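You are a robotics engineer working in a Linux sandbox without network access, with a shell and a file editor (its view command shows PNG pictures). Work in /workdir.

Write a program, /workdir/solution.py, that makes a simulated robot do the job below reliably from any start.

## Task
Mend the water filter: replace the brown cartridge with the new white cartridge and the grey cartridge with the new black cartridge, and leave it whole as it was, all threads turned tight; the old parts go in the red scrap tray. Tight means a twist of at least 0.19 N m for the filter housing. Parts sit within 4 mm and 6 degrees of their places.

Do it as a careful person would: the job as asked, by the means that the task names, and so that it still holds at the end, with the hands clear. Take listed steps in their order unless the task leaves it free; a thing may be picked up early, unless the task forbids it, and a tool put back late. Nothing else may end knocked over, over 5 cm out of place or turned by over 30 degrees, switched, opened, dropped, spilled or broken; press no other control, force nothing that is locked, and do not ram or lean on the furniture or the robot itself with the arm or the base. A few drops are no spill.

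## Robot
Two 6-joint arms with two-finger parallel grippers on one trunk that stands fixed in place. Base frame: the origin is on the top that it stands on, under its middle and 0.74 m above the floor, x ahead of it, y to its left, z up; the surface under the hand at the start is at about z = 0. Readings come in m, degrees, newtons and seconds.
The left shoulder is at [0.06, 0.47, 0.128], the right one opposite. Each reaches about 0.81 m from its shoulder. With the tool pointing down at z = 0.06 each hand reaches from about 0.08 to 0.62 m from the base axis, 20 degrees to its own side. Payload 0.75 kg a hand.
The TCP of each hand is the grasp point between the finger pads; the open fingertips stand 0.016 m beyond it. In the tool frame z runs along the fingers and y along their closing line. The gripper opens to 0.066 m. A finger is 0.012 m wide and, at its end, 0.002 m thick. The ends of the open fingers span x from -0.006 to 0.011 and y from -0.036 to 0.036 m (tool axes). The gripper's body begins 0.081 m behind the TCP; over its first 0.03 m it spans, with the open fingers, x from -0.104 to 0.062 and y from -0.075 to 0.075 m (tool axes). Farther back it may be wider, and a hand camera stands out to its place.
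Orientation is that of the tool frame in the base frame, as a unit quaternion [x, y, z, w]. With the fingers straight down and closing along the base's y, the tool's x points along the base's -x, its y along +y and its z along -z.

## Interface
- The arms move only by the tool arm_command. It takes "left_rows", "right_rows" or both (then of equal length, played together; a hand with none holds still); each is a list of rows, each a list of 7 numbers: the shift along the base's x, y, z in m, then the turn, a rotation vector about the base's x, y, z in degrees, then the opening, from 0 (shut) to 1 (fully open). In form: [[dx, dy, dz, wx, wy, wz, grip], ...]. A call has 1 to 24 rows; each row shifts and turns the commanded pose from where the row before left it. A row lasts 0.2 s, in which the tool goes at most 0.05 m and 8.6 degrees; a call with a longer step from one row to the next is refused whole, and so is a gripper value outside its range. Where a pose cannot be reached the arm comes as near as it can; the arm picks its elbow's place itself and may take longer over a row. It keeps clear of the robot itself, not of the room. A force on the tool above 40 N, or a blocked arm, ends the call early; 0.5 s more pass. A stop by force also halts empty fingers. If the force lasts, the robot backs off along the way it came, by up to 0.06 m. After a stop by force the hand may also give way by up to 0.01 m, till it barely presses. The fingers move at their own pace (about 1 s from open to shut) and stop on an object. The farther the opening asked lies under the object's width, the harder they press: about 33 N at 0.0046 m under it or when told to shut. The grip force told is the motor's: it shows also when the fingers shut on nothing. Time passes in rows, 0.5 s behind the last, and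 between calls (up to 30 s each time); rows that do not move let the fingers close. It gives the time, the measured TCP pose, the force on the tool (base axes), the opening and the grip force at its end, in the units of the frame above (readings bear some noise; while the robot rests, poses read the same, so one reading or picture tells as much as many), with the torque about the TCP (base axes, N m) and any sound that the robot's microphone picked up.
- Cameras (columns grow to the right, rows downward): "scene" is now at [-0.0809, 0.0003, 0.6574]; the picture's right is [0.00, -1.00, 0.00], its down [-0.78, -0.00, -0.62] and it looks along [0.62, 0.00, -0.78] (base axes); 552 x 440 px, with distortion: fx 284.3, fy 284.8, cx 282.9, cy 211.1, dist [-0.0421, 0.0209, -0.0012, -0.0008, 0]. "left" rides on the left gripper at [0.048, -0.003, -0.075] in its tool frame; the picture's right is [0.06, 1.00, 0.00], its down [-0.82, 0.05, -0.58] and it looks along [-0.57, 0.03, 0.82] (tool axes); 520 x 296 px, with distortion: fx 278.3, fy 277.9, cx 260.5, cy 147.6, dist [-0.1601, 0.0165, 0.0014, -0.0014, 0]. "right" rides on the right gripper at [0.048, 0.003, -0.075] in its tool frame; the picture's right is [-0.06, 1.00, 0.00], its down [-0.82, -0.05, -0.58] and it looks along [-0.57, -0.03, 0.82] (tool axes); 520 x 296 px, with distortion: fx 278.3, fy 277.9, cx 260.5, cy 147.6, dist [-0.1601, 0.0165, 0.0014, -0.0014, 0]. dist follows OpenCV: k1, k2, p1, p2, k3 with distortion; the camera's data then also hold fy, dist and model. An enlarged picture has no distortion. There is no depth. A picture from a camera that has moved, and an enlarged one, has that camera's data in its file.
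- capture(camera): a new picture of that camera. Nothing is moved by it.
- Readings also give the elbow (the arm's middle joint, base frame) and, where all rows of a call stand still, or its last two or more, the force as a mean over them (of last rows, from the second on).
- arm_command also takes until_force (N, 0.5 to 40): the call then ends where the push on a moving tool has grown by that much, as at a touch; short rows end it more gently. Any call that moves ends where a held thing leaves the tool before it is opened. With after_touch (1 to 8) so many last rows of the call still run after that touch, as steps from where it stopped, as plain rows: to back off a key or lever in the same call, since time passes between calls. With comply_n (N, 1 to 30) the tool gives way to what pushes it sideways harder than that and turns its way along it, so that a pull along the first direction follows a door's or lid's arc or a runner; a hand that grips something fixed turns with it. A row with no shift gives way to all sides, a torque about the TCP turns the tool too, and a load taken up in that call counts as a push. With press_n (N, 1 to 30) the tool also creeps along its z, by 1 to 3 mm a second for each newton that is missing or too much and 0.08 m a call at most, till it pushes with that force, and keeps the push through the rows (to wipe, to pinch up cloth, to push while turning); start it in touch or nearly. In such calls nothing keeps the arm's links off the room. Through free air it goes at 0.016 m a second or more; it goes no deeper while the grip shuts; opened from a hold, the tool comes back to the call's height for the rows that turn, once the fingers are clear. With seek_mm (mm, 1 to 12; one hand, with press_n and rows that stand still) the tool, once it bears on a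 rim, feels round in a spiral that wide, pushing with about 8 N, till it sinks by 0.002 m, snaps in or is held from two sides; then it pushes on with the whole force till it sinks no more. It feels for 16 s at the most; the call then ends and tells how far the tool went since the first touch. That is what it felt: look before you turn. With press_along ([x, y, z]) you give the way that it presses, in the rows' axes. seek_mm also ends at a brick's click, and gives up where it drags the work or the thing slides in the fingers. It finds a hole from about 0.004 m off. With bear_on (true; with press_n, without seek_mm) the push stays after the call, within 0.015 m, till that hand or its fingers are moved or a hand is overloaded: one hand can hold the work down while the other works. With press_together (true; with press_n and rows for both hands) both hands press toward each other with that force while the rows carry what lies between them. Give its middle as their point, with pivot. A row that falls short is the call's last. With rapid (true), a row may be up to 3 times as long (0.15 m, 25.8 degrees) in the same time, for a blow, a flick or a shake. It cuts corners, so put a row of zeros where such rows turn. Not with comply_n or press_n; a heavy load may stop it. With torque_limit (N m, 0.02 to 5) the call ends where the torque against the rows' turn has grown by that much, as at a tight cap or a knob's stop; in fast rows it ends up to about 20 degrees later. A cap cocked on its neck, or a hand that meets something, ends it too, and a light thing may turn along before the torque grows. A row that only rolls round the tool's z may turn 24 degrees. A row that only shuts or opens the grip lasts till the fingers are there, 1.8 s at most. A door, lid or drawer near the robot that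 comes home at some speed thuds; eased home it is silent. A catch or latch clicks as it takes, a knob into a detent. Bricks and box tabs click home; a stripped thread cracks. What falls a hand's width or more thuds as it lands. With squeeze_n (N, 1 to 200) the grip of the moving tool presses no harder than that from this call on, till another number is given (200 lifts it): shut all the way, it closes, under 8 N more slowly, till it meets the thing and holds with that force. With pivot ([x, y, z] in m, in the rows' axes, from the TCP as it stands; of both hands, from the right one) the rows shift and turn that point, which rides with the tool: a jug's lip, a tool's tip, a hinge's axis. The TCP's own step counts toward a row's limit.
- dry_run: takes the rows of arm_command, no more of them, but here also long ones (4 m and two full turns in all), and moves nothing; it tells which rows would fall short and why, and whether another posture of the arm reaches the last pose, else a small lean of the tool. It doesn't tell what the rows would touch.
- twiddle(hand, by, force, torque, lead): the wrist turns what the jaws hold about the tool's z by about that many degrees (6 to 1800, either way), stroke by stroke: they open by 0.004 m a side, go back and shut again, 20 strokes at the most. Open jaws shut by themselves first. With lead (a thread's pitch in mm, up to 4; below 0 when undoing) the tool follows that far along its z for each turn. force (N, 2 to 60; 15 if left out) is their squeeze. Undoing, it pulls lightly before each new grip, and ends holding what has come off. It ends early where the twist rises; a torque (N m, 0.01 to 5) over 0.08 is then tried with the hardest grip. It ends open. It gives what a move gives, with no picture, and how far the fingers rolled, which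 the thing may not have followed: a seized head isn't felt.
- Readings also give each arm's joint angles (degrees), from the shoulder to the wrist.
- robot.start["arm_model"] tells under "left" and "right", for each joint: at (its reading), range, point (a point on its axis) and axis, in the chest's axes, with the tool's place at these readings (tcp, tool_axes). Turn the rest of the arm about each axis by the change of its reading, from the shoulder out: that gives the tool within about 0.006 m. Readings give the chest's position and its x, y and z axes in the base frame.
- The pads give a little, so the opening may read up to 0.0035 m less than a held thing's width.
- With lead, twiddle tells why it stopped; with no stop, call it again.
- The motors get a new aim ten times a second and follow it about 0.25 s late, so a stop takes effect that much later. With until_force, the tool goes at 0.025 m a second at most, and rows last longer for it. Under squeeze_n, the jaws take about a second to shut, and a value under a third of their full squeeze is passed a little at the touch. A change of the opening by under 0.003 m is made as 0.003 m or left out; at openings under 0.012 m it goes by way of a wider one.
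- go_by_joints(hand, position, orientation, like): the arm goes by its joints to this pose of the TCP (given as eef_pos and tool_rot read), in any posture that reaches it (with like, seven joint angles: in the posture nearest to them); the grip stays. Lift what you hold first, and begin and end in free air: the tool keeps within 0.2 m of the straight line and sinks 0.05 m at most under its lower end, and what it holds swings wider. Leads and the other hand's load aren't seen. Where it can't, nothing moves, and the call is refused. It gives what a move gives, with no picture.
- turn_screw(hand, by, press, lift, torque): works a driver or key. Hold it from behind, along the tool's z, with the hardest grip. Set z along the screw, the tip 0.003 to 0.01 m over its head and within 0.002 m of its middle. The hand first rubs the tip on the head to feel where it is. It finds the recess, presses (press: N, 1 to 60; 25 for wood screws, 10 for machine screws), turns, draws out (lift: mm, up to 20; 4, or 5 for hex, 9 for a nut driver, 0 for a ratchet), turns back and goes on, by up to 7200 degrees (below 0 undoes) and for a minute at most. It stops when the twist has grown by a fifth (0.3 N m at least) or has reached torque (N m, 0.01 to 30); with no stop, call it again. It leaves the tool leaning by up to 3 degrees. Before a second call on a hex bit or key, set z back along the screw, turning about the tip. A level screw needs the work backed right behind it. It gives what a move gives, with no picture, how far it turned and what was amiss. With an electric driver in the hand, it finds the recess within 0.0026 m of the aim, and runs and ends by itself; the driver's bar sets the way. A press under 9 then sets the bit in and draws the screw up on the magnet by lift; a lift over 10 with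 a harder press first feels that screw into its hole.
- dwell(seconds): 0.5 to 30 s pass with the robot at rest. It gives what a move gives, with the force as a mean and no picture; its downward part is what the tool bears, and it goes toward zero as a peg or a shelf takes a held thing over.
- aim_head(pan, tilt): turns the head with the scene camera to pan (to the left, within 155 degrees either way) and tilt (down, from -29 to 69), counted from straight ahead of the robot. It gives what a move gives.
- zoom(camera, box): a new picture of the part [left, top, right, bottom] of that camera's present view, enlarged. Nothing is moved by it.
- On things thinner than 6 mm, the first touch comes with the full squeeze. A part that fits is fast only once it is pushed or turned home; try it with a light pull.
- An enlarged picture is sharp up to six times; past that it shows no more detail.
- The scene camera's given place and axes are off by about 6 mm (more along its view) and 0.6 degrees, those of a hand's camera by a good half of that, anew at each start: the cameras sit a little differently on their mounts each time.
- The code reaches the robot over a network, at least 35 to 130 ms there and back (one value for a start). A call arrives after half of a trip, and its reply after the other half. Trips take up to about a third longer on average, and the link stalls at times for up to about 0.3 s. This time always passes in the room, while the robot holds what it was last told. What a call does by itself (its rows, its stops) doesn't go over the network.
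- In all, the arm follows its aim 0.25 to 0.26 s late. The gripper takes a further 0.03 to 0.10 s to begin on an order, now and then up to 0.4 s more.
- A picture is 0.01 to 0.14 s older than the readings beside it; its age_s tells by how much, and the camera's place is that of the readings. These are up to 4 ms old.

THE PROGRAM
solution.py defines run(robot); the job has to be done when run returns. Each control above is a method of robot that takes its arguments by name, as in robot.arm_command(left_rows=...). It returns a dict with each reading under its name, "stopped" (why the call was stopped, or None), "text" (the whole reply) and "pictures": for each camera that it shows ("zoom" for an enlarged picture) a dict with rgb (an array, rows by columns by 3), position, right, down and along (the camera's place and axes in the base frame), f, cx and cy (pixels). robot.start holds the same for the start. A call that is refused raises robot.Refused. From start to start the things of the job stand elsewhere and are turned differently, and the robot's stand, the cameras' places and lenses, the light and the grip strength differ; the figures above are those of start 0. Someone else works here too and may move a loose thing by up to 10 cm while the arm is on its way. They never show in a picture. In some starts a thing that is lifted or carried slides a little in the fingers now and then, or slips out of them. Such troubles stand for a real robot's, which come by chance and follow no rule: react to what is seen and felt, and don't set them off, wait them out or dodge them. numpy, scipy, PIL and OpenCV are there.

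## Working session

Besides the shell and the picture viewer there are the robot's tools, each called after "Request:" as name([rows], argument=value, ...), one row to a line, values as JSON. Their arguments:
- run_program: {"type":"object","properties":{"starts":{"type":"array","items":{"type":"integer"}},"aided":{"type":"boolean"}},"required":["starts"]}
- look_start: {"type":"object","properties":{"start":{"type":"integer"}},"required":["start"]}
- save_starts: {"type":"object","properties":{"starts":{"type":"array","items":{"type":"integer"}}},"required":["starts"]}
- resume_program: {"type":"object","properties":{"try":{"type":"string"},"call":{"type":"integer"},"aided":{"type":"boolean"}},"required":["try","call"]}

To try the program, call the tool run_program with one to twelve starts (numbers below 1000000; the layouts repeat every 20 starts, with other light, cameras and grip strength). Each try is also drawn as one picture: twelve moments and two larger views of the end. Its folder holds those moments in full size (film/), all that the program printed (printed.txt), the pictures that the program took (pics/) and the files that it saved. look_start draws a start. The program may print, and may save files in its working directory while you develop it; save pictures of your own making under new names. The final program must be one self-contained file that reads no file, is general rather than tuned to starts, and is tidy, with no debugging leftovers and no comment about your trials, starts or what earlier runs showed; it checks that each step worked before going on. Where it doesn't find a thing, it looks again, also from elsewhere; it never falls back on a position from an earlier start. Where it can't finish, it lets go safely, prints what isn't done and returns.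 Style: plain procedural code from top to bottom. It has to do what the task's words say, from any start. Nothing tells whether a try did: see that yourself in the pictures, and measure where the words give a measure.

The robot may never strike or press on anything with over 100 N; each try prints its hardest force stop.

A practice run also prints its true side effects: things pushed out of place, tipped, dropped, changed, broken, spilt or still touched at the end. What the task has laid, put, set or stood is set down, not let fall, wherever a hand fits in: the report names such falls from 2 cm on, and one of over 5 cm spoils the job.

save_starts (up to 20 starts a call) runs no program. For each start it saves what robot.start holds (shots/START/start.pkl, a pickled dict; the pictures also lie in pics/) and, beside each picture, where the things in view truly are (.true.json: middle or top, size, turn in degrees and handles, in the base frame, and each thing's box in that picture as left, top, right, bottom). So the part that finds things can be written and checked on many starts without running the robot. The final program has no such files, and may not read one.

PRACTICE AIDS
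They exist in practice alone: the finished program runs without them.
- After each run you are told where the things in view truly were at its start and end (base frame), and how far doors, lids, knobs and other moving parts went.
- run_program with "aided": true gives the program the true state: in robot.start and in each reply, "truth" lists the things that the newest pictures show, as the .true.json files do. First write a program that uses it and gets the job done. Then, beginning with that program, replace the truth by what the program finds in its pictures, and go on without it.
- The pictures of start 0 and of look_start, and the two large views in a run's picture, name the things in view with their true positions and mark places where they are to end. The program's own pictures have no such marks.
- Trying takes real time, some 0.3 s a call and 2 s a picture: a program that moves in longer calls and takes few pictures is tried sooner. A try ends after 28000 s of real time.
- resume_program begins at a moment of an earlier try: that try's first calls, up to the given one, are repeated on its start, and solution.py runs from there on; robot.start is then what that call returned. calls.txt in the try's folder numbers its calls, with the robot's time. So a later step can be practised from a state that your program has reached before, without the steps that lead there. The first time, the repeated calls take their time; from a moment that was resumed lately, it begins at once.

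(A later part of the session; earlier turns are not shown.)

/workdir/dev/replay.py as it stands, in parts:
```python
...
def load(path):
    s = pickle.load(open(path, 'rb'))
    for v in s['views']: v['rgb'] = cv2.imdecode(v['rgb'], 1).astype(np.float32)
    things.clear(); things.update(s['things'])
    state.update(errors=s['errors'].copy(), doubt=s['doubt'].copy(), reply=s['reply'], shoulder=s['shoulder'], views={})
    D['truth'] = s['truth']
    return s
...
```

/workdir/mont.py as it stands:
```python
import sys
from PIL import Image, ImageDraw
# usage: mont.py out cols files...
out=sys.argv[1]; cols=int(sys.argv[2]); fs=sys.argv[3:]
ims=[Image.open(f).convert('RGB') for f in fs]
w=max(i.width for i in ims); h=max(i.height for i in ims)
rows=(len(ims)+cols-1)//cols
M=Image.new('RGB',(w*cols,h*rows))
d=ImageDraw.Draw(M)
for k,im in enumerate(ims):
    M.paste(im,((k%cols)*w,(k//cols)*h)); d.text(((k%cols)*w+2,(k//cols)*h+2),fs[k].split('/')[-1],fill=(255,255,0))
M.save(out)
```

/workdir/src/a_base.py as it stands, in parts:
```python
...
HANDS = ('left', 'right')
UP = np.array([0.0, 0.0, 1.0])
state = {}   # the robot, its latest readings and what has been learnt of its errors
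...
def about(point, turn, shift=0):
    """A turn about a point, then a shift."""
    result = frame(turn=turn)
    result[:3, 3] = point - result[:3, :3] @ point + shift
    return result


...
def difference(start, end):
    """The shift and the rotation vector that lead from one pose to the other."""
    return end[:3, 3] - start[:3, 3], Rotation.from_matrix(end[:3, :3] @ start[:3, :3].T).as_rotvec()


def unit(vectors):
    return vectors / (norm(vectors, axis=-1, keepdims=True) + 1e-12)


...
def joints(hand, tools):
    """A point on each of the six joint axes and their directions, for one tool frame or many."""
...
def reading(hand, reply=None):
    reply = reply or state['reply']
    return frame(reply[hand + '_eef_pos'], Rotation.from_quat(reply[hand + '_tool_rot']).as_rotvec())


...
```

```bash
cd /workdir && cat >> dev/fric.py <<'EOF'
def ik(hand,T):
    P,A=joints(hand,T); sh,el,wr=P[0],P[2],P[3]; side=A[1]; out=np.cross(side,UP)
    sg=lambda a,b,ax: np.arctan2(np.cross(a,b)@ax,a@b)
    up=unit(el-sh); fore=A[3]
    return np.array([np.arctan2(out[1],out[0]), sg(UP,up,side), sg(up,fore,side), sg(side,A[4],fore), sg(fore,A[5],A[4]), sg(A[4],T[:3,1],A[5])]), norm(wr-sh)
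def table2(run):
    start,calls=pickle.load(open(f'runs/{run}/calls.pkl','rb'))
    state['shoulder']={h:np.add(start['chest position'],start['arm_model'][h]['point'][1]) for h in HANDS}
    cmd={h:reading(h,start) for h in HANDS}; prev=start; out=[]
    for n,c,k,r in calls:
        for h in HANDS:
            if h+'_rows' not in k: continue
            c0=cmd[h].copy()
            for row in k[h+'_rows']: cmd[h]=about(cmd[h][:3,3],np.radians(row[3:6]),np.array(row[:3]))@cmd[h]
            T=reading(h,r); T0=reading(h,prev); q,span=ik(h,T); qc,sc=ik(h,cmd[h])
            out.append(dict(n=n,h=h,q=q,lag=qc-q,mv=q-ik(h,T0)[0],cm=qc-ik(h,c0)[0],span=span,sc=sc,cart=np.r_[difference(T,cmd[h])],ja=np.array(r[h+'_joint angles']),held=r[h+'_finger_force']>3,F=r[h+'_wrist_force'],rows=len(k[h+'_rows']),T=T,stopped=r['stopped']))
        prev=r
    return out
EOF
python3 - <<'EOF'
import sys; sys.path.insert(0,'/workdir/dev')
from fric import *
I=lambda v:(np.array(v)*1e3).round().astype(int)
t=table2('020_start0')
print(np.degrees(t[20]['q']).round(1),t[20]['ja'])
for o in t:
    if o['n']<=75 and o['h']=='left' or 140<o['n']<165: print(o['n'],o['h'][0],o['rows'],'cm',I(o['cm']),'mv',I(o['mv']),'lag',I(o['lag']),'cart',I(o['cart'][:3]),'sp %.3f'%o['span'],'H'*o['held'])
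EOF
```

```text
[-52.   26.5  61.6  -4.9  84.4  39.3] [ 52.   15.3   0.   72.8   4.9  84.4 -39.3]
1 l 8 cm [ 780 -280  257   -1   14  780] mv [ 772 -254  239   -8   19  771] lag [  8 -25  18   7  -5   8] cart [-6  2  1] sp 0.463 
14 l 14 cm [-1206   723  -674     9   -37 -2076] mv [-1208   691  -639    31   -47 -2063] lag [  6   8 -18 -16   4  -6] cart [ 1 -2  2] sp 0.562 
17 l 10 cm [-429 -457  683  516 -347  638] mv [-424 -433  668  504 -339  628] lag [  2 -22   6  -4  -8   5] cart [0 3 5] sp 0.459 
20 l 18 cm [ 1052   632  -881 -1051   476  2932] mv [ 1053   633  -912 -1069   500  2909] lag [  2 -21  34  13 -30  26] cart [1 1 0] sp 0.586 
23 l 12 cm [ -389  -978   964   559  -341 -1568] mv [ -366  -987   995   555  -379 -1524] lag [-21 -17  12  17   3 -20] cart [-5  2  0] sp 0.443 
26 l 8 cm [-229  784 -730   -4  191  111] mv [-239  756 -703    1  194   92] lag [ -8  11 -15   9  -3   1] cart [ 0 -4 -1] sp 0.558 
29 l 14 cm [1184 -707  647    0   61  -27] mv [1176 -685  622   -2   68  -22] lag [  1 -15  17  10 -11  -2] cart [-3  2 -1] sp 0.461 
47 l 1 cm [0 0 0 0 0 0] mv [0 0 0 0 0 0] lag [ -8 -16  30   9 -18  -6] cart [-2  0 -5] sp 0.464 
48 l 14 cm [-1017   665  -568  -112  -235   527] mv [-1015   646  -530  -116  -251   514] lag [-10   3  -8  13  -2   7] cart [-1 -3  1] sp 0.550 
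49 l 1 cm [ -2  16 -41   5  25  11] mv [ -2  22 -52   0  36  10] lag [-10  -3   3  17 -13   8] cart [ 0 -2  0] sp 0.556 
51 l 3 cm [ -13  -17  141   13 -134    4] mv [ -11    2  128    9 -127   12] lag [-12 -21  16  21 -21  -1] cart [-2  0  5] sp 0.540 
52 l 1 cm [ -2 -15  10   3  -6  -5] mv [-3 -1  6  6 -5 -1] lag [-11 -35  20  18 -21  -5] cart [-3  1 10] sp 0.539 
53 l 1 cm [  1 -14   4  -2  -1  -4] mv [-1 -1  3  0 -2 -2] lag [-10 -48  21  16 -21  -8] cart [-4  3 16] sp 0.538 
54 l 1 cm [  1 -13   1  -2   0  -3] mv [ -1 -19   3   0  -2  -7] lag [ -8 -42  19  14 -18  -4] cart [-4  3 13] sp 0.538 
56 l 4 cm [  -5    9  108   -5 -111    8] mv [  -2   -4  118   -6 -115    7] lag [-11 -28   9  14 -14  -4] cart [-3  0 10] sp 0.520 
57 l 1 cm [ -2  13 -12   1   4   2] mv [-2  0  0  0  0  1] lag [-11 -16  -2  15 -10  -3] cart [-1 -2  8] sp 0.521 
58 l 1 cm [ -1  13 -12   1   5   1] mv [ -6   1 -12   5   5  -1] lag [ -6  -4  -2  11 -11  -2] cart [ 1 -2  3] sp 0.522 
59 l 1 cm [ 4 12 -3 -3  1  1] mv [ 2  8 -4 -5  4  2] lag [ -4   1   0  12 -14  -2] cart [ 2 -2  0] sp 0.523 
60 l 1 cm [ 3  6  1  1 -3  0] mv [ 3  2  0  0 -2  3] lag [ -5   5   0  14 -15  -5] cart [ 3 -2 -2] sp 0.523 
61 l 1 cm [ 0  5  0  1 -1 -3] mv [ 4  5  1 -3 -4  1] lag [ -8   5  -1  17 -13  -9] cart [ 1 -3 -2] sp 0.523 
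63 l 1 cm [-15  26 -40  19  29 -23] mv [-10  23 -27  18  21 -21] lag [-14   9 -13  19  -4 -11] cart [ 0 -5  0] sp 0.527 
64 l 1 cm [ -4   3 -10   1   6  -1] mv [ -8  16 -30   2  20  -8] lag [-10  -4   7  17 -18  -4] cart [ 0 -2  0] sp 0.531 
65 l 1 cm [  2 -10  14  -1 -10   4] mv [ 0 -1  5  3 -9  3] lag [ -8 -13  16  14 -19  -3] cart [-1  0  1] sp 0.531 
66 l 1 cm [ 2 -9 10 -3 -2  2] mv [-1  1  5  1  1 -1] lag [ -5 -22  21  10 -22   1] cart [-1  1  4] sp 0.530 
67 l 1 cm [ 3 -9  6 -4 -3  3] mv [ 1  0  7 -3 -3  1] lag [ -3 -32  20   9 -21   2] cart [-1  2  9] sp 0.529 
68 l 1 cm [ 2 -9  0 -2  0  2] mv [ 3 -3  5 -4 -5  5] lag [ -4 -38  15  12 -17   0] cart [-1  3 13] sp 0.528 
69 l 1 cm [ 0 -7 -4  2  4 -2] mv [ 1 -5 -2 -2  2  1] lag [ -5 -40  13  15 -15  -2] cart [-1  3 15] sp 0.528 
70 l 1 cm [0 0 0 0 0 0] mv [-1 -1  2 -2  1 -1] lag [ -3 -39  11  17 -16  -1] cart [ 0  3 15] sp 0.528 H
71 l 3 cm [  0   4 -46   0  42  -3] mv [  1  -1 -37   2  40   3] lag [ -4 -34   1  16 -14  -8] cart [ 1  1 16] sp 0.533 H
72 l 3 cm [  0   6 -49   0  43  -3] mv [  2   0 -47   1  41  -2] lag [ -5 -28  -1  16 -12 -10] cart [ 0  1 13] sp 0.540 H
73 l 1 cm [ -2  12 -34  -1  25 -12] mv [  1   2 -33  -3  26 -13] lag [ -8 -17  -2  17 -14  -8] cart [ 0 -1  9] sp 0.545 H
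74 l 1 cm [-2  8  1  1 -2  1] mv [-2 -1 -3  2  3 -2] lag [ -9  -8   2  15 -18  -5] cart [ 1 -2  4] sp 0.545 H
75 l 1 cm [-1  9  3 -1 -4  3] mv [ 1  2  1  0 -1  1] lag [-10  -2   3  15 -20  -3] cart [ 1 -4  0] sp 0.545 H
141 r 5 cm [-254  569 -632  143  267   79] mv [-242  528 -595  134  252   80] lag [-15  12 -33  12  16  -3] cart [5 0 4] sp 0.562 
144 r 17 cm [-1405  -712   661   185   272  -843] mv [-1403  -714   648   201   277  -832] lag [-15  10 -14  -6  11 -14] cart [ 1 -5  2] sp 0.462 
147 l 1 cm [0 0 0 0 0 0] mv [0 0 0 0 0 0] lag [-27  -2   9  11  -9 -22] cart [ 1 -4 -2] sp 0.460 
148 l 16 cm [-975  588 -391   -6 -211  856] mv [-989  578 -370  -13 -208  833] lag [-13   7 -12  18 -12   0] cart [ 2 -5  1] sp 0.524 
150 l 3 cm [ -13   -2  112   23 -115   -3] mv [ -15    5   82   23 -103    4] lag [-11   1  18  18 -24  -7] cart [ 0 -2 -5] sp 0.511 
151 l 1 cm [ 1 -5 23  0 -9 -4] mv [ -1  -1  25   1 -10  -2] lag [ -9  -3  15  17 -23 -10] cart [ 1 -1 -3] sp 0.507 
153 l 3 cm [   3    1  112    0 -114   -6] mv [   0   -1  122    0 -118    1] lag [ -6  -1   6  17 -19 -16] cart [ 2 -1 -1] sp 0.486 
154 l 1 cm [ 2  1 -6  0  4 -4] mv [ 0  2 -1  0  2 -4] lag [ -3  -1   1  16 -16 -16] cart [ 3 -1  0] sp 0.486 
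155 l 1 cm [ 2  0 -5  0  2  0] mv [ 4  1 -1 -2  1  0] lag [ -5  -2  -4  18 -15 -16] cart [ 4 -2  2] sp 0.487 
156 l 1 cm [-1 -1 -4  1  2  0] mv [ 1  0  0 -2  0 -1] lag [ -7  -3  -8  21 -13 -14] cart [ 4 -2  4] sp 0.487 
157 l 1 cm [-2 -1 -4  3  1  1] mv [ 0  0 -2  0  2  0] lag [ -9  -4  -9  23 -14 -14] cart [ 4 -3  5] sp 0.487 
159 l 1 cm [-5  3 -8  7  5 -1] mv [-3 -1  0  8 -2 -4] lag [-10   0 -18  22  -8 -10] cart [ 4 -4  5] sp 0.487 
161 l 1 cm [  8  -7   4 -13  -5  12] mv [ 1  0 -3 -2  2 10] lag [ -3  -6 -10  11 -14  -8] cart [ 4 -3  6] sp 0.488 
162 l 1 cm [  7  -6   7 -11  -6   3] mv [  6   0  -1 -12  -2   1] lag [ -3 -13  -2  12 -18  -6] cart [ 3 -2  6] sp 0.488 
163 l 1 cm [ 0 -5  7  1 -3  1] mv [ 2  0  0 -2  0  3] lag [ -5 -18   5  15 -21  -8] cart [ 2 -1  6] sp 0.488 
164 l 1 cm [-2 -5  7  3 -3 -1] mv [ 1  0  2  2 -3  0] lag [ -7 -24   9  16 -22  -9] cart [1 0 7] sp 0.487 
```

```bash
cd /workdir && python3 - <<'EOF'
import sys; sys.path.insert(0,'/workdir/dev')
from fric import *
for run in ('020_start0','020_start3','020_start1','020_start8'):
    t=table2(run)
    for h in HANDS:
        o=[x for x in t if x['h']==h]; res=[]
        for j in range(6):
            w=[]; last=None
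            for x in o:
                if abs(x['mv']).max()>0.25 : last=None
                if abs(x['mv'][j])>0.004 and x['mv'][j]*x['cm'][j]>0 and x['span']<0.57 and not x['held']:
                    s=np.sign(x['mv'][j])
                    if last and last[0]!=s: w.append(abs(x['lag'][j]-last[1]))
                    last=(s,x['lag'][j])
            res.append('%d:%s'%(len(w),(np.percentile(w,(25,50,75))*1e3).round().astype(int) if w else ''))
        print(run,h,*res)
I=lambda v:(np.array(v)*1e3).round().astype(int)
t=table2('020_start3')
for o in t:
    if 255<o['n']<310: print(o['n'],o['h'][0],o['rows'],'cm',I(o['cm']),'mv',I(o['mv']),'lag',I(o['lag']),'cart',I(o['cart'][:3]),'sp %.3f'%o['span'],'H'*o['held'])
EOF
```

```text
020_start0 left 10:[3 4 6] 4:[36 38 40] 8:[ 9 10 14] 22:[2 4 7] 11:[3 4 7] 17:[1 3 4]
020_start0 right 0: 0: 2:[3 5 6] 1:[1 1 1] 0: 2:[2 3 3]
020_start3 left 8:[3 3 5] 3:[36 37 38] 10:[ 2 12 15] 14:[1 1 4] 11:[2 3 7] 15:[2 5 7]
020_start3 right 1:[3 3 3] 0: 6:[ 2  5 13] 4:[1 2 5] 11:[1 2 4] 6:[1 2 3]
020_start1 left 0: 0: 0: 0: 0: 0:
020_start1 right 0: 2:[22 26 30] 2:[2 3 3] 1:[6 6 6] 5:[1 2 4] 0:
020_start8 left 0: 0: 0: 0: 0: 0:
020_start8 right 0: 0: 1:[10 10 10] 2:[3 4 6] 2:[5 6 7] 1:[13 13 13]
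257 l 4 cm [  -3   41   63   -1 -104   -7] mv [  -2   42   62   -1 -101   -8] lag [-6 23 -6  9 -5 -7] cart [ 1 -3 -8] sp 0.469 
259 l 1 cm [0 0 0 0 0 0] mv [-1  1  2  0 -7 -3] lag [-5 22 -7  9  2 -4] cart [ 1 -2 -7] sp 0.469 H
260 l 3 cm [ -32   -1  -12   77   15 -303] mv [ -34    0   -1   81    6 -303] lag [ -3  20 -18   5  11  -3] cart [ 1 -3 -3] sp 0.469 H
261 l 4 cm [  0  -5 -34  -1  38   2] mv [ -1  -1 -26   0  30  -7] lag [ -2  17 -26   5  20   5] cart [ 2 -2  0] sp 0.474 H
262 l 4 cm [  0  -3 -36   0  39   2] mv [ -2   1 -34   2  49   0] lag [  0  13 -27   2  10   7] cart [ 3 -4  3] sp 0.480 H
263 l 4 cm [   2   -8 -115   -3  100   11] mv [   0   -1 -123   -4  101   12] lag [  2   6 -20   3   9   5] cart [ 3 -1  4] sp 0.502 H
264 l 6 cm [   2   24 -224    0  199    7] mv [   1   18 -232   -1  205   11] lag [  4  11 -11   3   3   1] cart [ 3 -1 -2] sp 0.538 H
265 l 1 cm [ 1  2 11  0 -6 -4] mv [ 0  8 -4  2  2 -4] lag [ 5  6  4  2 -5  2] cart [ 3  0 -4] sp 0.539 H
266 l 1 cm [ 1 -4 14 -1 -8  0] mv [ 0  1  4  0 -5 -1] lag [ 6  1 14  0 -8  2] cart [ 2  2 -5] sp 0.538 H
268 l 3 cm [ -41 -296  327   11  -30  -42] mv [ -31 -277  334    8  -36  -37] lag [ -4 -18   8   3  -2  -3] cart [-3  3  4] sp 0.484 H
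269 l 1 cm [-10 -15  -6   3   6  -5] mv [ -8 -16   4   2   5  -6] lag [ -6 -17  -3   4  -1  -2] cart [-2  1  7] sp 0.483 H
270 l 1 cm [-4 -2 -9  2  1  0] mv [-3 -1 -5  0  5  1] lag [ -6 -18  -7   5  -5  -3] cart [-2  0  9] sp 0.484 H
271 l 1 cm [-1 -2 -5  1 -3 -1] mv [-5 -3 -7  5  1 -3] lag [ -2 -17  -5   2  -9  -1] cart [-1  0  9] sp 0.485 H
272 l 7 cm [-257 -451  781  -75 -326  242] mv [-257 -460  753  -74 -314  231] lag [ -3  -8  23   0 -21  11] cart [-1  1 -5] sp 0.318 H
273 l 1 cm [ -5  16  24   6 -20   4] mv [ -1  -2  33  -4 -20  14] lag [ -6  10  14  11 -20   0] cart [ 1 -1 -6] sp 0.310 H
274 l 1 cm [-3 17 -2  9 -3 -7] mv [-4  0  3 10 -4 -5] lag [ -5  27   9  10 -19  -1] cart [ 2 -3 -9] sp 0.309 H
275 l 1 cm [ 0 17 -5  1  1 -2] mv [-5 12  0  5  0 -5] lag [  1  32   5   6 -19   1] cart [ 2 -4 -8] sp 0.309 H
279 l 4 cm [  3  62  35  -5 -40  -7] mv [  3  60  35  -5 -41  -9] lag [  1  33   4   6 -18   3] cart [ 2 -3 -9] sp 0.300 H
280 l 1 cm [  1   4  18   0 -20   2] mv [ -2   3  18   2 -19  -4] lag [  4  34   5   4 -18   8] cart [ 2 -2 -9] sp 0.295 H
281 l 1 cm [  1   7  19  -1 -25   3] mv [  0   6  20   0 -26   0] lag [  5  36   4   3 -17  12] cart [ 2 -2 -9] sp 0.290 H
282 l 1 cm [  1   6  12  -1 -17   4] mv [ -2   5  12   2 -14   5] lag [  9  36   3  -1 -20  11] cart [ 3 -3 -9] sp 0.286 H
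283 l 1 cm [  3   4   8  -3 -13   1] mv [  1   4   5   0 -10   1] lag [ 11  36   5  -3 -24  11] cart [ 3 -3 -9] sp 0.285 H
284 l 1 cm [  2   3   9  -3 -13   1] mv [ 10  -1  12 -14 -17   5] lag [  3  40   1   7 -21   6] cart [ 3 -3 -9] sp 0.281 H
285 l 1 cm [ -4   6   6   5 -11  -3] mv [  1   6   6   3 -10   5] lag [ -2  40   2  10 -22  -2] cart [ 2 -3 -9] sp 0.280 H
286 l 1 cm [ -4   5   7   3 -12  -5] mv [-2  3  0  3 -4  1] lag [ -3  42   9  10 -30  -8] cart [  2  -3 -12] sp 0.280 H
287 l 1 cm [  0   4   8   0 -12   0] mv [ 0 -1  0 -2 -8 -1] lag [ -3  47  16  12 -33  -7] cart [  2  -1 -15] sp 0.280 H
288 l 1 cm [  0   5   7   0 -12   0] mv [ 1 -1  0  0 -6  1] lag [ -4  52  23  12 -39  -8] cart [  1   0 -18] sp 0.280 H
289 l 1 cm [  0 -12 -20   0  32   0] mv [-1  1  1  1  4 -1] lag [ -4  39   2  10 -11  -7] cart [  1  -1 -10] sp 0.279 H
290 l 1 cm [0 0 0 0 0 0] mv [-4  4 -3  2  5 -4] lag [  1  35   5   8 -16  -3] cart [  2  -1 -10] sp 0.280 
291 l 5 cm [   3  -88 -108    0  196    2] mv [  -2  -54 -101    1  189   -4] lag [ 6  1 -2  7 -9  3] cart [ 3 -1  1] sp 0.307 
292 l 1 cm [  4 -22 -10  -1   5   4] mv [  5 -18 -18   2  11  -1] lag [  5  -3   6   4 -15   8] cart [ 2 -1 -1] sp 0.312 
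293 l 11 cm [1388  167 -636   10  673   92] mv [1389  144 -627    1  664   98] lag [ 3 21 -3 13 -6  2] cart [ 5  4 -4] sp 0.457 
294 l 1 cm [0 0 0 0 0 0] mv [ 5  5 -5  0  2 -1] lag [-2 16  2 13 -8  3] cart [ 4  3 -4] sp 0.458 
297 r 1 cm [0 0 0 0 0 0] mv [0 0 0 0 0 0] lag [-5  3 -1 -3 -2 -4] cart [ 1 -2  0] sp 0.458 
298 r 17 cm [1216  936 -846  -88 -134 1189] mv [1218  943 -840  -94 -134 1185] lag [-7 -4 -7  3 -1  0] cart [ 3 -1  4] sp 0.580 
300 r 2 cm [-13 -12  59  13 -59  -2] mv [ -7   9  34   3 -47   1] lag [-13 -25  19  14 -14  -3] cart [ 2 -4  7] sp 0.577 
301 r 1 cm [ -5 -16  19   9  -9  -2] mv [-8  4 17 14 -9  1] lag [-10 -45  21  10 -14  -6] cart [ 1 -5 17] sp 0.575 
302 r 1 cm [  1 -18   3  -1  -2  -3] mv [  0 -14  11   1  -7   1] lag [-10 -50  13   8  -9  -9] cart [ 1 -6 22] sp 0.574 
303 r 1 cm [ 1 -8 -6 -2  4 -3] mv [-1 -3 -6  0  6 -7] lag [ -8 -54  13   6 -11  -5] cart [ 0 -6 24] sp 0.575 
304 r 1 cm [ 2 -6  0 -3 -1  3] mv [ 1 -8  5 -3 -4  1] lag [ -7 -52   8   7  -8  -3] cart [ 0 -5 25] sp 0.574 
306 r 3 cm [  -4  -20  146    1 -127    6] mv [   0  -21  132    0 -118    5] lag [-11 -52  22   8 -17  -1] cart [ 2 -6 20] sp 0.560 
307 r 1 cm [-3  5  4  2 -3  2] mv [ -2  -2  16   0 -14   2] lag [-12 -45  10   9  -6  -2] cart [ 2 -5 20] sp 0.558 
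```

```bash
cd /workdir && grep -h FIT runs/020_start0/log.txt | tail -22 | sed 's/  */ /g' | cut -c1-150; python3 dev/replay.py 020_start8 48 49 >/dev/null; cp pics/z.png pics/z1.png; n=$(ls runs/020_start0/fit*.pkl | wc -l); python3 dev/replay.py 020_start0 $((n-1)) $n > /dev/null; python3 mont.py pics/z2.png 1 pics/z1.png pics/z.png
```

```text
 FIT066 left housing left ['left', 'sceneZ'] -> seen m/v/w 268/298/402 sur 0 c=[0.1585 0.2709 0.1176] tilt=0.4 ERR=[ 2.5 -1.1 -0.4] ttilt=0 tyaw=140.0
 FIT067 cover table ['scene'] -> seen m/v/w 112/121/121 sur 0 c=[0.2843 0.5157 0.0353] tilt=0.3 yaw=179.9 ERR=[ 3.3 2.7 -0.7] ttilt=0 tyaw=90.0 cpu 0.
 FIT068 tray table ['scene'] -> seen m/v/w 38/38/38 sur 0 c=[ 0.276 -0.2212 0.0196] tilt=0.4 yaw=-0.1 ERR=[ 6. -1.2 -0.4] ttilt=0 tyaw=-90.0 cpu 0.4
 FIT069 leaflet table ['scene'] -> seen m/v/w 80/91/91 sur 0 c=[0.5708 0.397 0.1335] tilt=0.2 yaw=-10.0 ERR=[1.8 1. 0.5] ttilt=0 tyaw=-100.0 cpu 0.3
 FIT070 white cartridge table ['scene'] -> seen m/v/w 46/46/46 sur 0 c=[0.1467 0.1283 0.06 ] tilt=0.2 ERR=[2.7 0.3 0. ] ttilt=0 tyaw=6.0 cpu 0.3
 FIT071 black cartridge table ['scene'] -> seen m/v/w 26/29/39 sur 0 c=[0.3598 0.3104 0.0598] tilt=0.5 ERR=[ 3.8 0.4 -0.2] ttilt=0 tyaw=30.0 cpu 0.3
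 FIT072 left housing table ['scene'] -> seen m/v/w 36/44/44 sur 0 c=[0.164 0.2731 0.067 ] tilt=0.0 ERR=[ 5. 2.1 -0. ] ttilt=0 tyaw=139.0 cpu 0.3
 FIT073 right housing socket ['sceneZ'] -> seen m/v/w 169/190/190 sur 1 c=[0.3319 0.0186 0.1158] tilt=0.2 ERR=[ 1.9 -1.4 0.8] ttilt=0 tyaw=-90.0 cpu 0
 FIT074 right housing socket ['left'] -> seen m/v/w 117/131/138 sur 0 c=[0.3333 0.0187 0.1148] tilt=0.1 ERR=[ 3.3 -1.3 -0.2] ttilt=0 tyaw=-90.0 cpu 0.
 FIT075 right housing socket ['left'] -> seen m/v/w 106/123/147 sur 0 c=[0.3334 0.0189 0.1152] tilt=0.3 ERR=[ 3.4 -1.1 0.2] ttilt=0 tyaw=-90.0 cpu 0.3
 FIT076 right housing socket ['left'] -> seen m/v/w 121/147/163 sur 0 c=[0.3334 0.0189 0.1149] tilt=0.3 ERR=[ 3.4 -1.1 -0.1] ttilt=0 tyaw=-90.0 cpu 0.
 FIT077 right housing socket ['sceneZ'] -> seen m/v/w 141/156/192 sur 1 c=[0.3324 0.0187 0.1151] tilt=0.2 ERR=[ 2.4 -1.3 0.1] ttilt=0 tyaw=-90.0 cpu 0
 FIT078 right housing socket ['sceneZ'] -> seen m/v/w 159/185/201 sur 1 c=[0.3312 0.0186 0.1243] tilt=0.1 ERR=[ 1.2 -1.4 1.3] ttilt=0 tyaw=134.0 cpu 0
 FIT079 cover table ['scene'] -> seen m/v/w 112/121/121 sur 0 c=[0.2845 0.5159 0.035 ] tilt=0.4 yaw=179.9 ERR=[ 3.5 2.9 -1. ] ttilt=0 tyaw=90.0 cpu 0.
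 FIT080 tray table ['scene'] -> seen m/v/w 38/38/38 sur 0 c=[ 0.276 -0.2211 0.0196] tilt=0.4 yaw=-0.2 ERR=[ 6. -1.1 -0.4] ttilt=0 tyaw=-90.0 cpu 0.2
 FIT081 leaflet table ['scene'] -> seen m/v/w 81/91/91 sur 0 c=[0.5704 0.3968 0.1335] tilt=0.2 yaw=-10.0 ERR=[1.4 0.8 0.5] ttilt=0 tyaw=-100.0 cpu 0.2
 FIT082 white cartridge table ['scene'] -> seen m/v/w 45/46/46 sur 0 c=[0.1467 0.1283 0.06 ] tilt=0.2 ERR=[2.7 0.3 0. ] ttilt=0 tyaw=6.0 cpu 0.2
 FIT083 black cartridge table ['scene'] -> seen m/v/w 27/29/39 sur 0 c=[0.3599 0.3102 0.0598] tilt=0.5 ERR=[ 3.9 0.2 -0.2] ttilt=0 tyaw=30.0 cpu 0.3
 FIT084 left housing table ['scene'] -> seen m/v/w 35/44/44 sur 0 c=[0.1652 0.2743 0.067 ] tilt=0.1 ERR=[ 6.2 3.3 -0. ] ttilt=0 tyaw=139.0 cpu 0.2
 FIT085 right housing socket ['right'] -> seen m/v/w 75/80/172 sur 0 c=[0.3329 0.0187 0.1225] tilt=0.1 ERR=[ 2.9 -1.3 -0.5] ttilt=0 tyaw=134.0 cpu 0.4
 FIT086 right housing socket ['right'] -> seen m/v/w 85/97/176 sur 0 c=[0.3327 0.0184 0.1225] tilt=0.3 ERR=[ 2.7 -1.6 -0.5] ttilt=0 tyaw=134.0 cpu 0.4
 FIT087 right housing socket ['right'] -> gone m/v/w 53/120/188 sur 0 c=[0.3327 0.0184 0.1225] tilt=0.3 ERR=[ 2.7 -1.6 -0.5] ttilt=0 tyaw=132.0 cpu 0.
```

View /workdir/pics/z2.png

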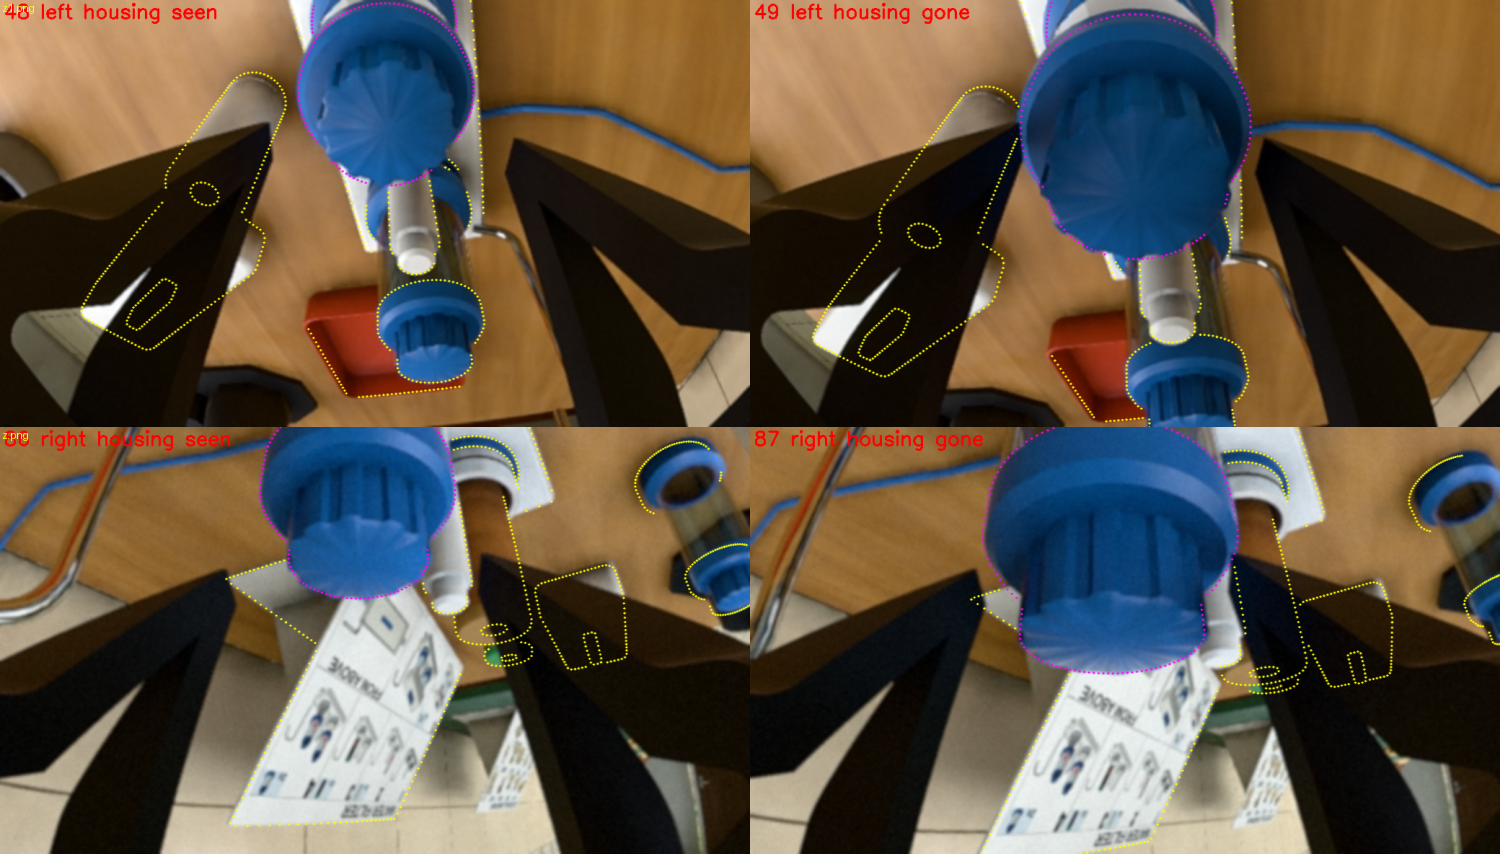

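```bash
cd /workdir; wc -l src/*.py dev/tail.py; cat src/a_base.py
```

```text
  258 src/a_base.py
  280 src/b_see.py
  175 src/c_move.py
  156 src/d_find.py
  430 src/e_job.py
   85 dev/tail.py
 1384 total
"""Mends the water filter with two arms.

Each thing is modelled by convex pieces. Matching their outlines to the pictures finds the
things and, at the same time, shows how far the cameras and the joint readings are off. The same
pieces keep the hands and their loads clear of everything else.

Poses are 4 x 4 frames, in metres and radians. A thing's frame lies in the middle of its foot.
"""
import cv2
import numpy as np
from numpy.linalg import inv, norm
from scipy.sparse.csgraph import dijkstra
from scipy.spatial.transform import Rotation

HANDS = ('left', 'right')
UP = np.array([0.0, 0.0, 1.0])

state = {}   # the robot, its latest readings and what has been learnt of its errors
things = {}  # name -> kind, what it is on (None while it is lost) and its pose on that


class Trouble(Exception):
    """A step did not work."""


# ------------------------------------------------------------------------------------ frames

def frame(place=(0, 0, 0), turn=(0, 0, 0)):
    result = np.eye(4)
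    result[:3, :3] = cv2.Rodrigues(np.array(turn, float))[0]
    result[:3, 3] = place
    return result


def spin(degrees):
    return frame(turn=(0, 0, np.radians(degrees)))


def about(point, turn, shift=0):
    """A turn about a point, then a shift."""
    result = frame(turn=turn)
    result[:3, 3] = point - result[:3, :3] @ point + shift
    return result


def raised(pose, height):
    return frame((0, 0, height)) @ pose


def apply(pose, points):
    return np.asarray(points) @ pose[..., :3, :3].swapaxes(-1, -2) + pose[..., None, :3, 3]


def difference(start, end):
    """The shift and the rotation vector that lead from one pose to the other."""
    return end[:3, 3] - start[:3, 3], Rotation.from_matrix(end[:3, :3] @ start[:3, :3].T).as_rotvec()


def unit(vectors):
    return vectors / (norm(vectors, axis=-1, keepdims=True) + 1e-12)


def angle(first, second):
    return np.degrees(np.arccos(np.clip((first * second).sum(-1), -1, 1)))


def grid(*values):
    return np.stack(np.meshgrid(*values, indexing='ij'), -1).reshape(-1, len(values))


def leaning(tilt):
    """A tool frame that points down, leaning by tilt degrees toward +x, and closes along y."""
    return frame(turn=(0, np.radians(180 - tilt), 0))


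# ------------------------------------------------------------------------------------ shapes

FACES = np.array([(np.cos(a) * np.cos(b), np.sin(a) * np.cos(b), np.sin(b)) for a, b in
                  np.radians(grid(np.arange(0, 360, 22.5), (-60, -30, 0, 30, 60)))] + [UP, -UP])


def piece(colour, corners):
    """A convex piece; one without a colour only hides things and stands in the way."""
    corners = np.array(corners, float)
    middle = corners.mean(0)
    return {'colour': colour, 'corners': corners, 'bounds': (corners @ FACES.T).max(0),
            'middle': middle, 'radius': norm(corners - middle, axis=1).max()}


def lathe(colour, *rings, x=0.0, y=0.0):
    """A round piece through rings of (height, radius)."""
    turns = np.radians(np.arange(0, 360, 7.5))
    return piece(colour, [(x + r * np.cos(a), y + r * np.sin(a), z) for z, r in rings for a in turns])


def slab(colour, half_x, half_y, zs, corner, fillets):
    """A box with round corners whose lower and upper edges are rounded by the two fillets."""
    turns = np.radians(np.arange(3.75, 360, 7.5))
    way = np.stack([np.cos(turns), np.sin(turns)], -1)
    core = np.sign(way) * (half_x - corner, half_y - corner)
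    levels = [(z + side * fillet * (1 - np.sin(a)), corner - fillet * (1 - np.cos(a)))
              for z, side, fillet in zip(zs, (1, -1), fillets) for a in np.radians((0, 30, 60, 90))]
    return piece(colour, np.unique([(*xy, z) for z, radius in levels for xy in core + way * radius], axis=0))


def block(colour, xs, ys, zs):
    return piece(colour, grid(xs, ys, zs))


def cartridge(body, caps=None):
    ends = [lathe('hole', (z, 0.0078)) for z in (0, 0.12)]
    if caps:
        return ends + [lathe(caps, (0, 0.0222), (0.0063, 0.0232)), lathe(body, (0.0063, 0.0215), (0.1137, 0.0215)),
                       lathe(caps, (0.1137, 0.0232), (0.12, 0.0222))]
    return ends + [lathe(body, (0, 0.0218), (0.002, 0.0226), (0.118, 0.0226), (0.12, 0.0218))]


SOCKETS = (0.07, -0.07)
SHAPES = {
    'filter': [slab('white', 0.0543, 0.1345, (0, 0.03), 0.0046, (0.004, 0.004)),
               lathe('white', (0.03, 0.0109), (0.161, 0.0109)), lathe('white', (0.161, 0.008), (0.171, 0.0076)),
               block(None, (0.04, 0.084), (-0.123, -0.11), (0.03, 0.07)),
               block(None, (0.071, 0.085), (-0.123, -0.11), (0.07, 0.2)),
               block(None, (0.071, 0.085), (-0.195, -0.11), (0.18, 0.224))]
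    + [lathe('blue', (0.0303, 0.038), (0.036, 0.038), y=y) for y in SOCKETS]
    + [lathe('white', (0.036, 0.034), (0.06, 0.034), y=y) for y in SOCKETS],
    'cover': [slab('white', 0.0494, 0.1192, (0, 0.0514), 0.013, (0.008, 0.009)),
              slab('blue', 0.0078, 0.0398, (0.0514, 0.0722), 0.004, (0, 0.0039))],
    'housing': [lathe('blue', (0, 0.0389), (0.0167, 0.0389), (0.026, 0.03)), lathe(None, (0.026, 0.03), (0.1, 0.03)),
                lathe('blue', (0.1002, 0.0301), (0.111, 0.0301), (0.116, 0.027)),
                lathe('blue', (0.116, 0.0196), (0.134, 0.0196))],
    'white': cartridge('white'),
    'black': cartridge(None, 'green'),
    'brown': cartridge('brown'),
    'grey': cartridge('grey'),
    'tray': [block('red', (x * 0.078, x * 0.084), (-0.095, 0.095), (0, 0.039)) for x in (-1, 1)]
    + [block('red', (-0.08, 0.08), (y * 0.093, y * 0.099), (0, 0.039)) for y in (-1, 1)]
    + [block('red', (-0.078, 0.078), (-0.093, 0.093), (0, 0.004))],
    'leaflet': [piece('white', [(x, y, z) for x, z in ((-0.0955, 0), (0.053, 0.266)) for y in (-0.21, 0.21)]),
                block('white', (-0.09, 0.0965), (-0.208, 0.208), (0, 0.002))],
    'fingers': [piece('black', [(x, side * y, z) for z, xs, ys in ((0.016, (-0.0024, 0.0076), (0.033, 0.035)),
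                                                                     (-0.012, (-0.007, 0.0156), (0.033, 0.046)))
                                for x in xs for y in ys]) for side in (-1, 1)],
    'robot': [lathe(None, (0, 0.05), (0.6, 0.05), x=-0.01)]
    + [lathe(None, (0, r), (z, r), x=0.06, y=y) for r, z in ((0.115, 0.04), (0.07, 0.16)) for y in (-0.47, 0.47)],
}
CARTRIDGES = ('white', 'black', 'brown', 'grey')
WIDTH = {'cover': 0.0155, 'housing': 0.039, **dict.fromkeys(CARTRIDGES, 0.0445)}  # where it is held
PINCH = {'cover': 0.067, 'housing': 0.1275, **dict.fromkeys(CARTRIDGES, 0.102)}   # how high it is held

COVER_SEAT = 0.14      # heights of the feet of the parts on the filter
CARTRIDGE_SEAT = 0.036
HOUSING_TIGHT = 0.048
HOUSING_LOOSE = 0.057
THREAD_PITCH = 0.003
TRAY_FLOOR = 0.004


def distance(part, points):
    return (points @ FACES.T - part['bounds']).max(-1)


def skin(kind):
    """Points spread over the surface of a thing."""
    points = []
    for part in SHAPES[kind]:
        low, high = part['corners'].min(0), part['corners'].max(0)
        inner = grid(*[np.linspace(a, b, 2 + int((b - a) / 0.016)) for a, b in zip(low, high)])
        points += [part['corners'][::3], inner[abs(distance(part, inner) + 0.002) < 0.0035]]
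    points = np.vstack(points)
    return points[np.unique(np.round(points / 0.012), axis=0, return_index=True)[1]]


SKIN = {kind: skin(kind) for kind in WIDTH}


# ------------------------------------------------------------------- the arms and their errors

UPPER_ARM, FOREARM, WRIST_TO_TCP = 0.306, 0.3, 0.2

# One vector holds all that is estimated. Its last three parts are taken anew for each look.
MOUNT = {'scene': slice(0, 6), 'left': slice(6, 12), 'right': slice(12, 18)}  # camera on its mount
OFFSETS = {'left': slice(18, 24), 'right': slice(24, 30)}                     # joint readings
SHIFTS = {'left': slice(30, 36), 'right': slice(36, 42)}                      # arm's foot, gripper
FILTER = slice(42, 45)                                                        # x, y and heading
SLACK = {'left': slice(45, 51), 'right': slice(51, 57)}                       # play of the tool
MOVE = slice(57, 63)                                                          # the thing looked at
LASTING = 45
FIRST_DOUBT = np.r_[[0.005] * 3, [0.008] * 3, ([0.004] * 3 + [0.007] * 3) * 2,
                    [0.015, 0.01, 0.01, 0.04, 0.04, 0.05] * 2, ([0.004] * 3 + [0.0015] * 3) * 2, 0.05, 0.05, 0.2]
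DRIFT = np.r_[[0.0] * 18, [0.0004, 0.0004, 0.0004, 0.001, 0.001, 0.001] * 2, [0.0] * 15]
SLACK_DOUBT = np.array(([0.0005] * 3 + [0.003] * 3) * 2)


def joints(hand, tools):
    """A point on each of the six joint axes and their directions, for one tool frame or many."""
    along = tools[..., :3, 2]
    wrist = tools[..., :3, 3] - WRIST_TO_TCP * along
    shoulder = state['shoulder'][hand] + 0 * wrist
    span = norm(wrist - shoulder, axis=-1, keepdims=True)
    line = (wrist - shoulder) / span
    side = unit(np.cross(UP, line))
    cosine = np.clip((UPPER_ARM ** 2 + span ** 2 - FOREARM ** 2) / (2 * UPPER_ARM * span), -1, 1)
    elbow = shoulder + UPPER_ARM * (cosine * line + np.sqrt(1 - cosine ** 2) * np.cross(line, side))
    fore = unit(wrist - elbow)
    return ([shoulder, shoulder, elbow, wrist, wrist, wrist],
            [UP, side, side, fore, unit(np.cross(fore, along)), along])


def skewed(hand, pose, axes, errors):
    """The true tool frame for one that is read; with the errors negated, the other way round."""
    for point, axis, offset in reversed(list(zip(*axes, errors[OFFSETS[hand]]))):
        pose = about(point, axis * offset) @ pose
    at_foot, at_gripper = errors[SHIFTS[hand]].reshape(2, 3)
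    return frame(at_foot) @ pose @ frame(at_gripper)


def reading(hand, reply=None):
    reply = reply or state['reply']
    return frame(reply[hand + '_eef_pos'], Rotation.from_quat(reply[hand + '_tool_rot']).as_rotvec())


def arms_now():
    return {hand: (reading(hand), joints(hand, reading(hand))) for hand in HANDS}


def anchor(on, errors=None, arms=None):
    """The true frame of what a thing is on: the table, the filter or a hand."""
    errors = state['errors'] if errors is None else errors
    if on in HANDS:
        told, axes = arms[on] if arms else (reading(on), joints(on, reading(on)))
        return skewed(on, told, axes, errors) @ frame(*errors[SLACK[on]].reshape(2, 3))
    if on == 'table':
        return np.eye(4)
    x, y, heading = errors[FILTER]
    return frame((x, y, 0), (0, 0, heading))


def place_of(name):
    return anchor(things[name]['on']) @ things[name]['pose']


def note(name, on, place):
    """Records that a thing is on something, at this place in the room."""
    things[name].update(on=on, pose=inv(anchor(on)) @ place)


def ask(control, **arguments):
    robot = state['robot']
    try:
        reply = getattr(robot, control)(**arguments)
    except robot.Refused as refusal:
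        raise Trouble(f'{control} was refused: {refusal}')
    if 'left_eef_pos' in reply:
        state['reply'] = reply
    return reply
```

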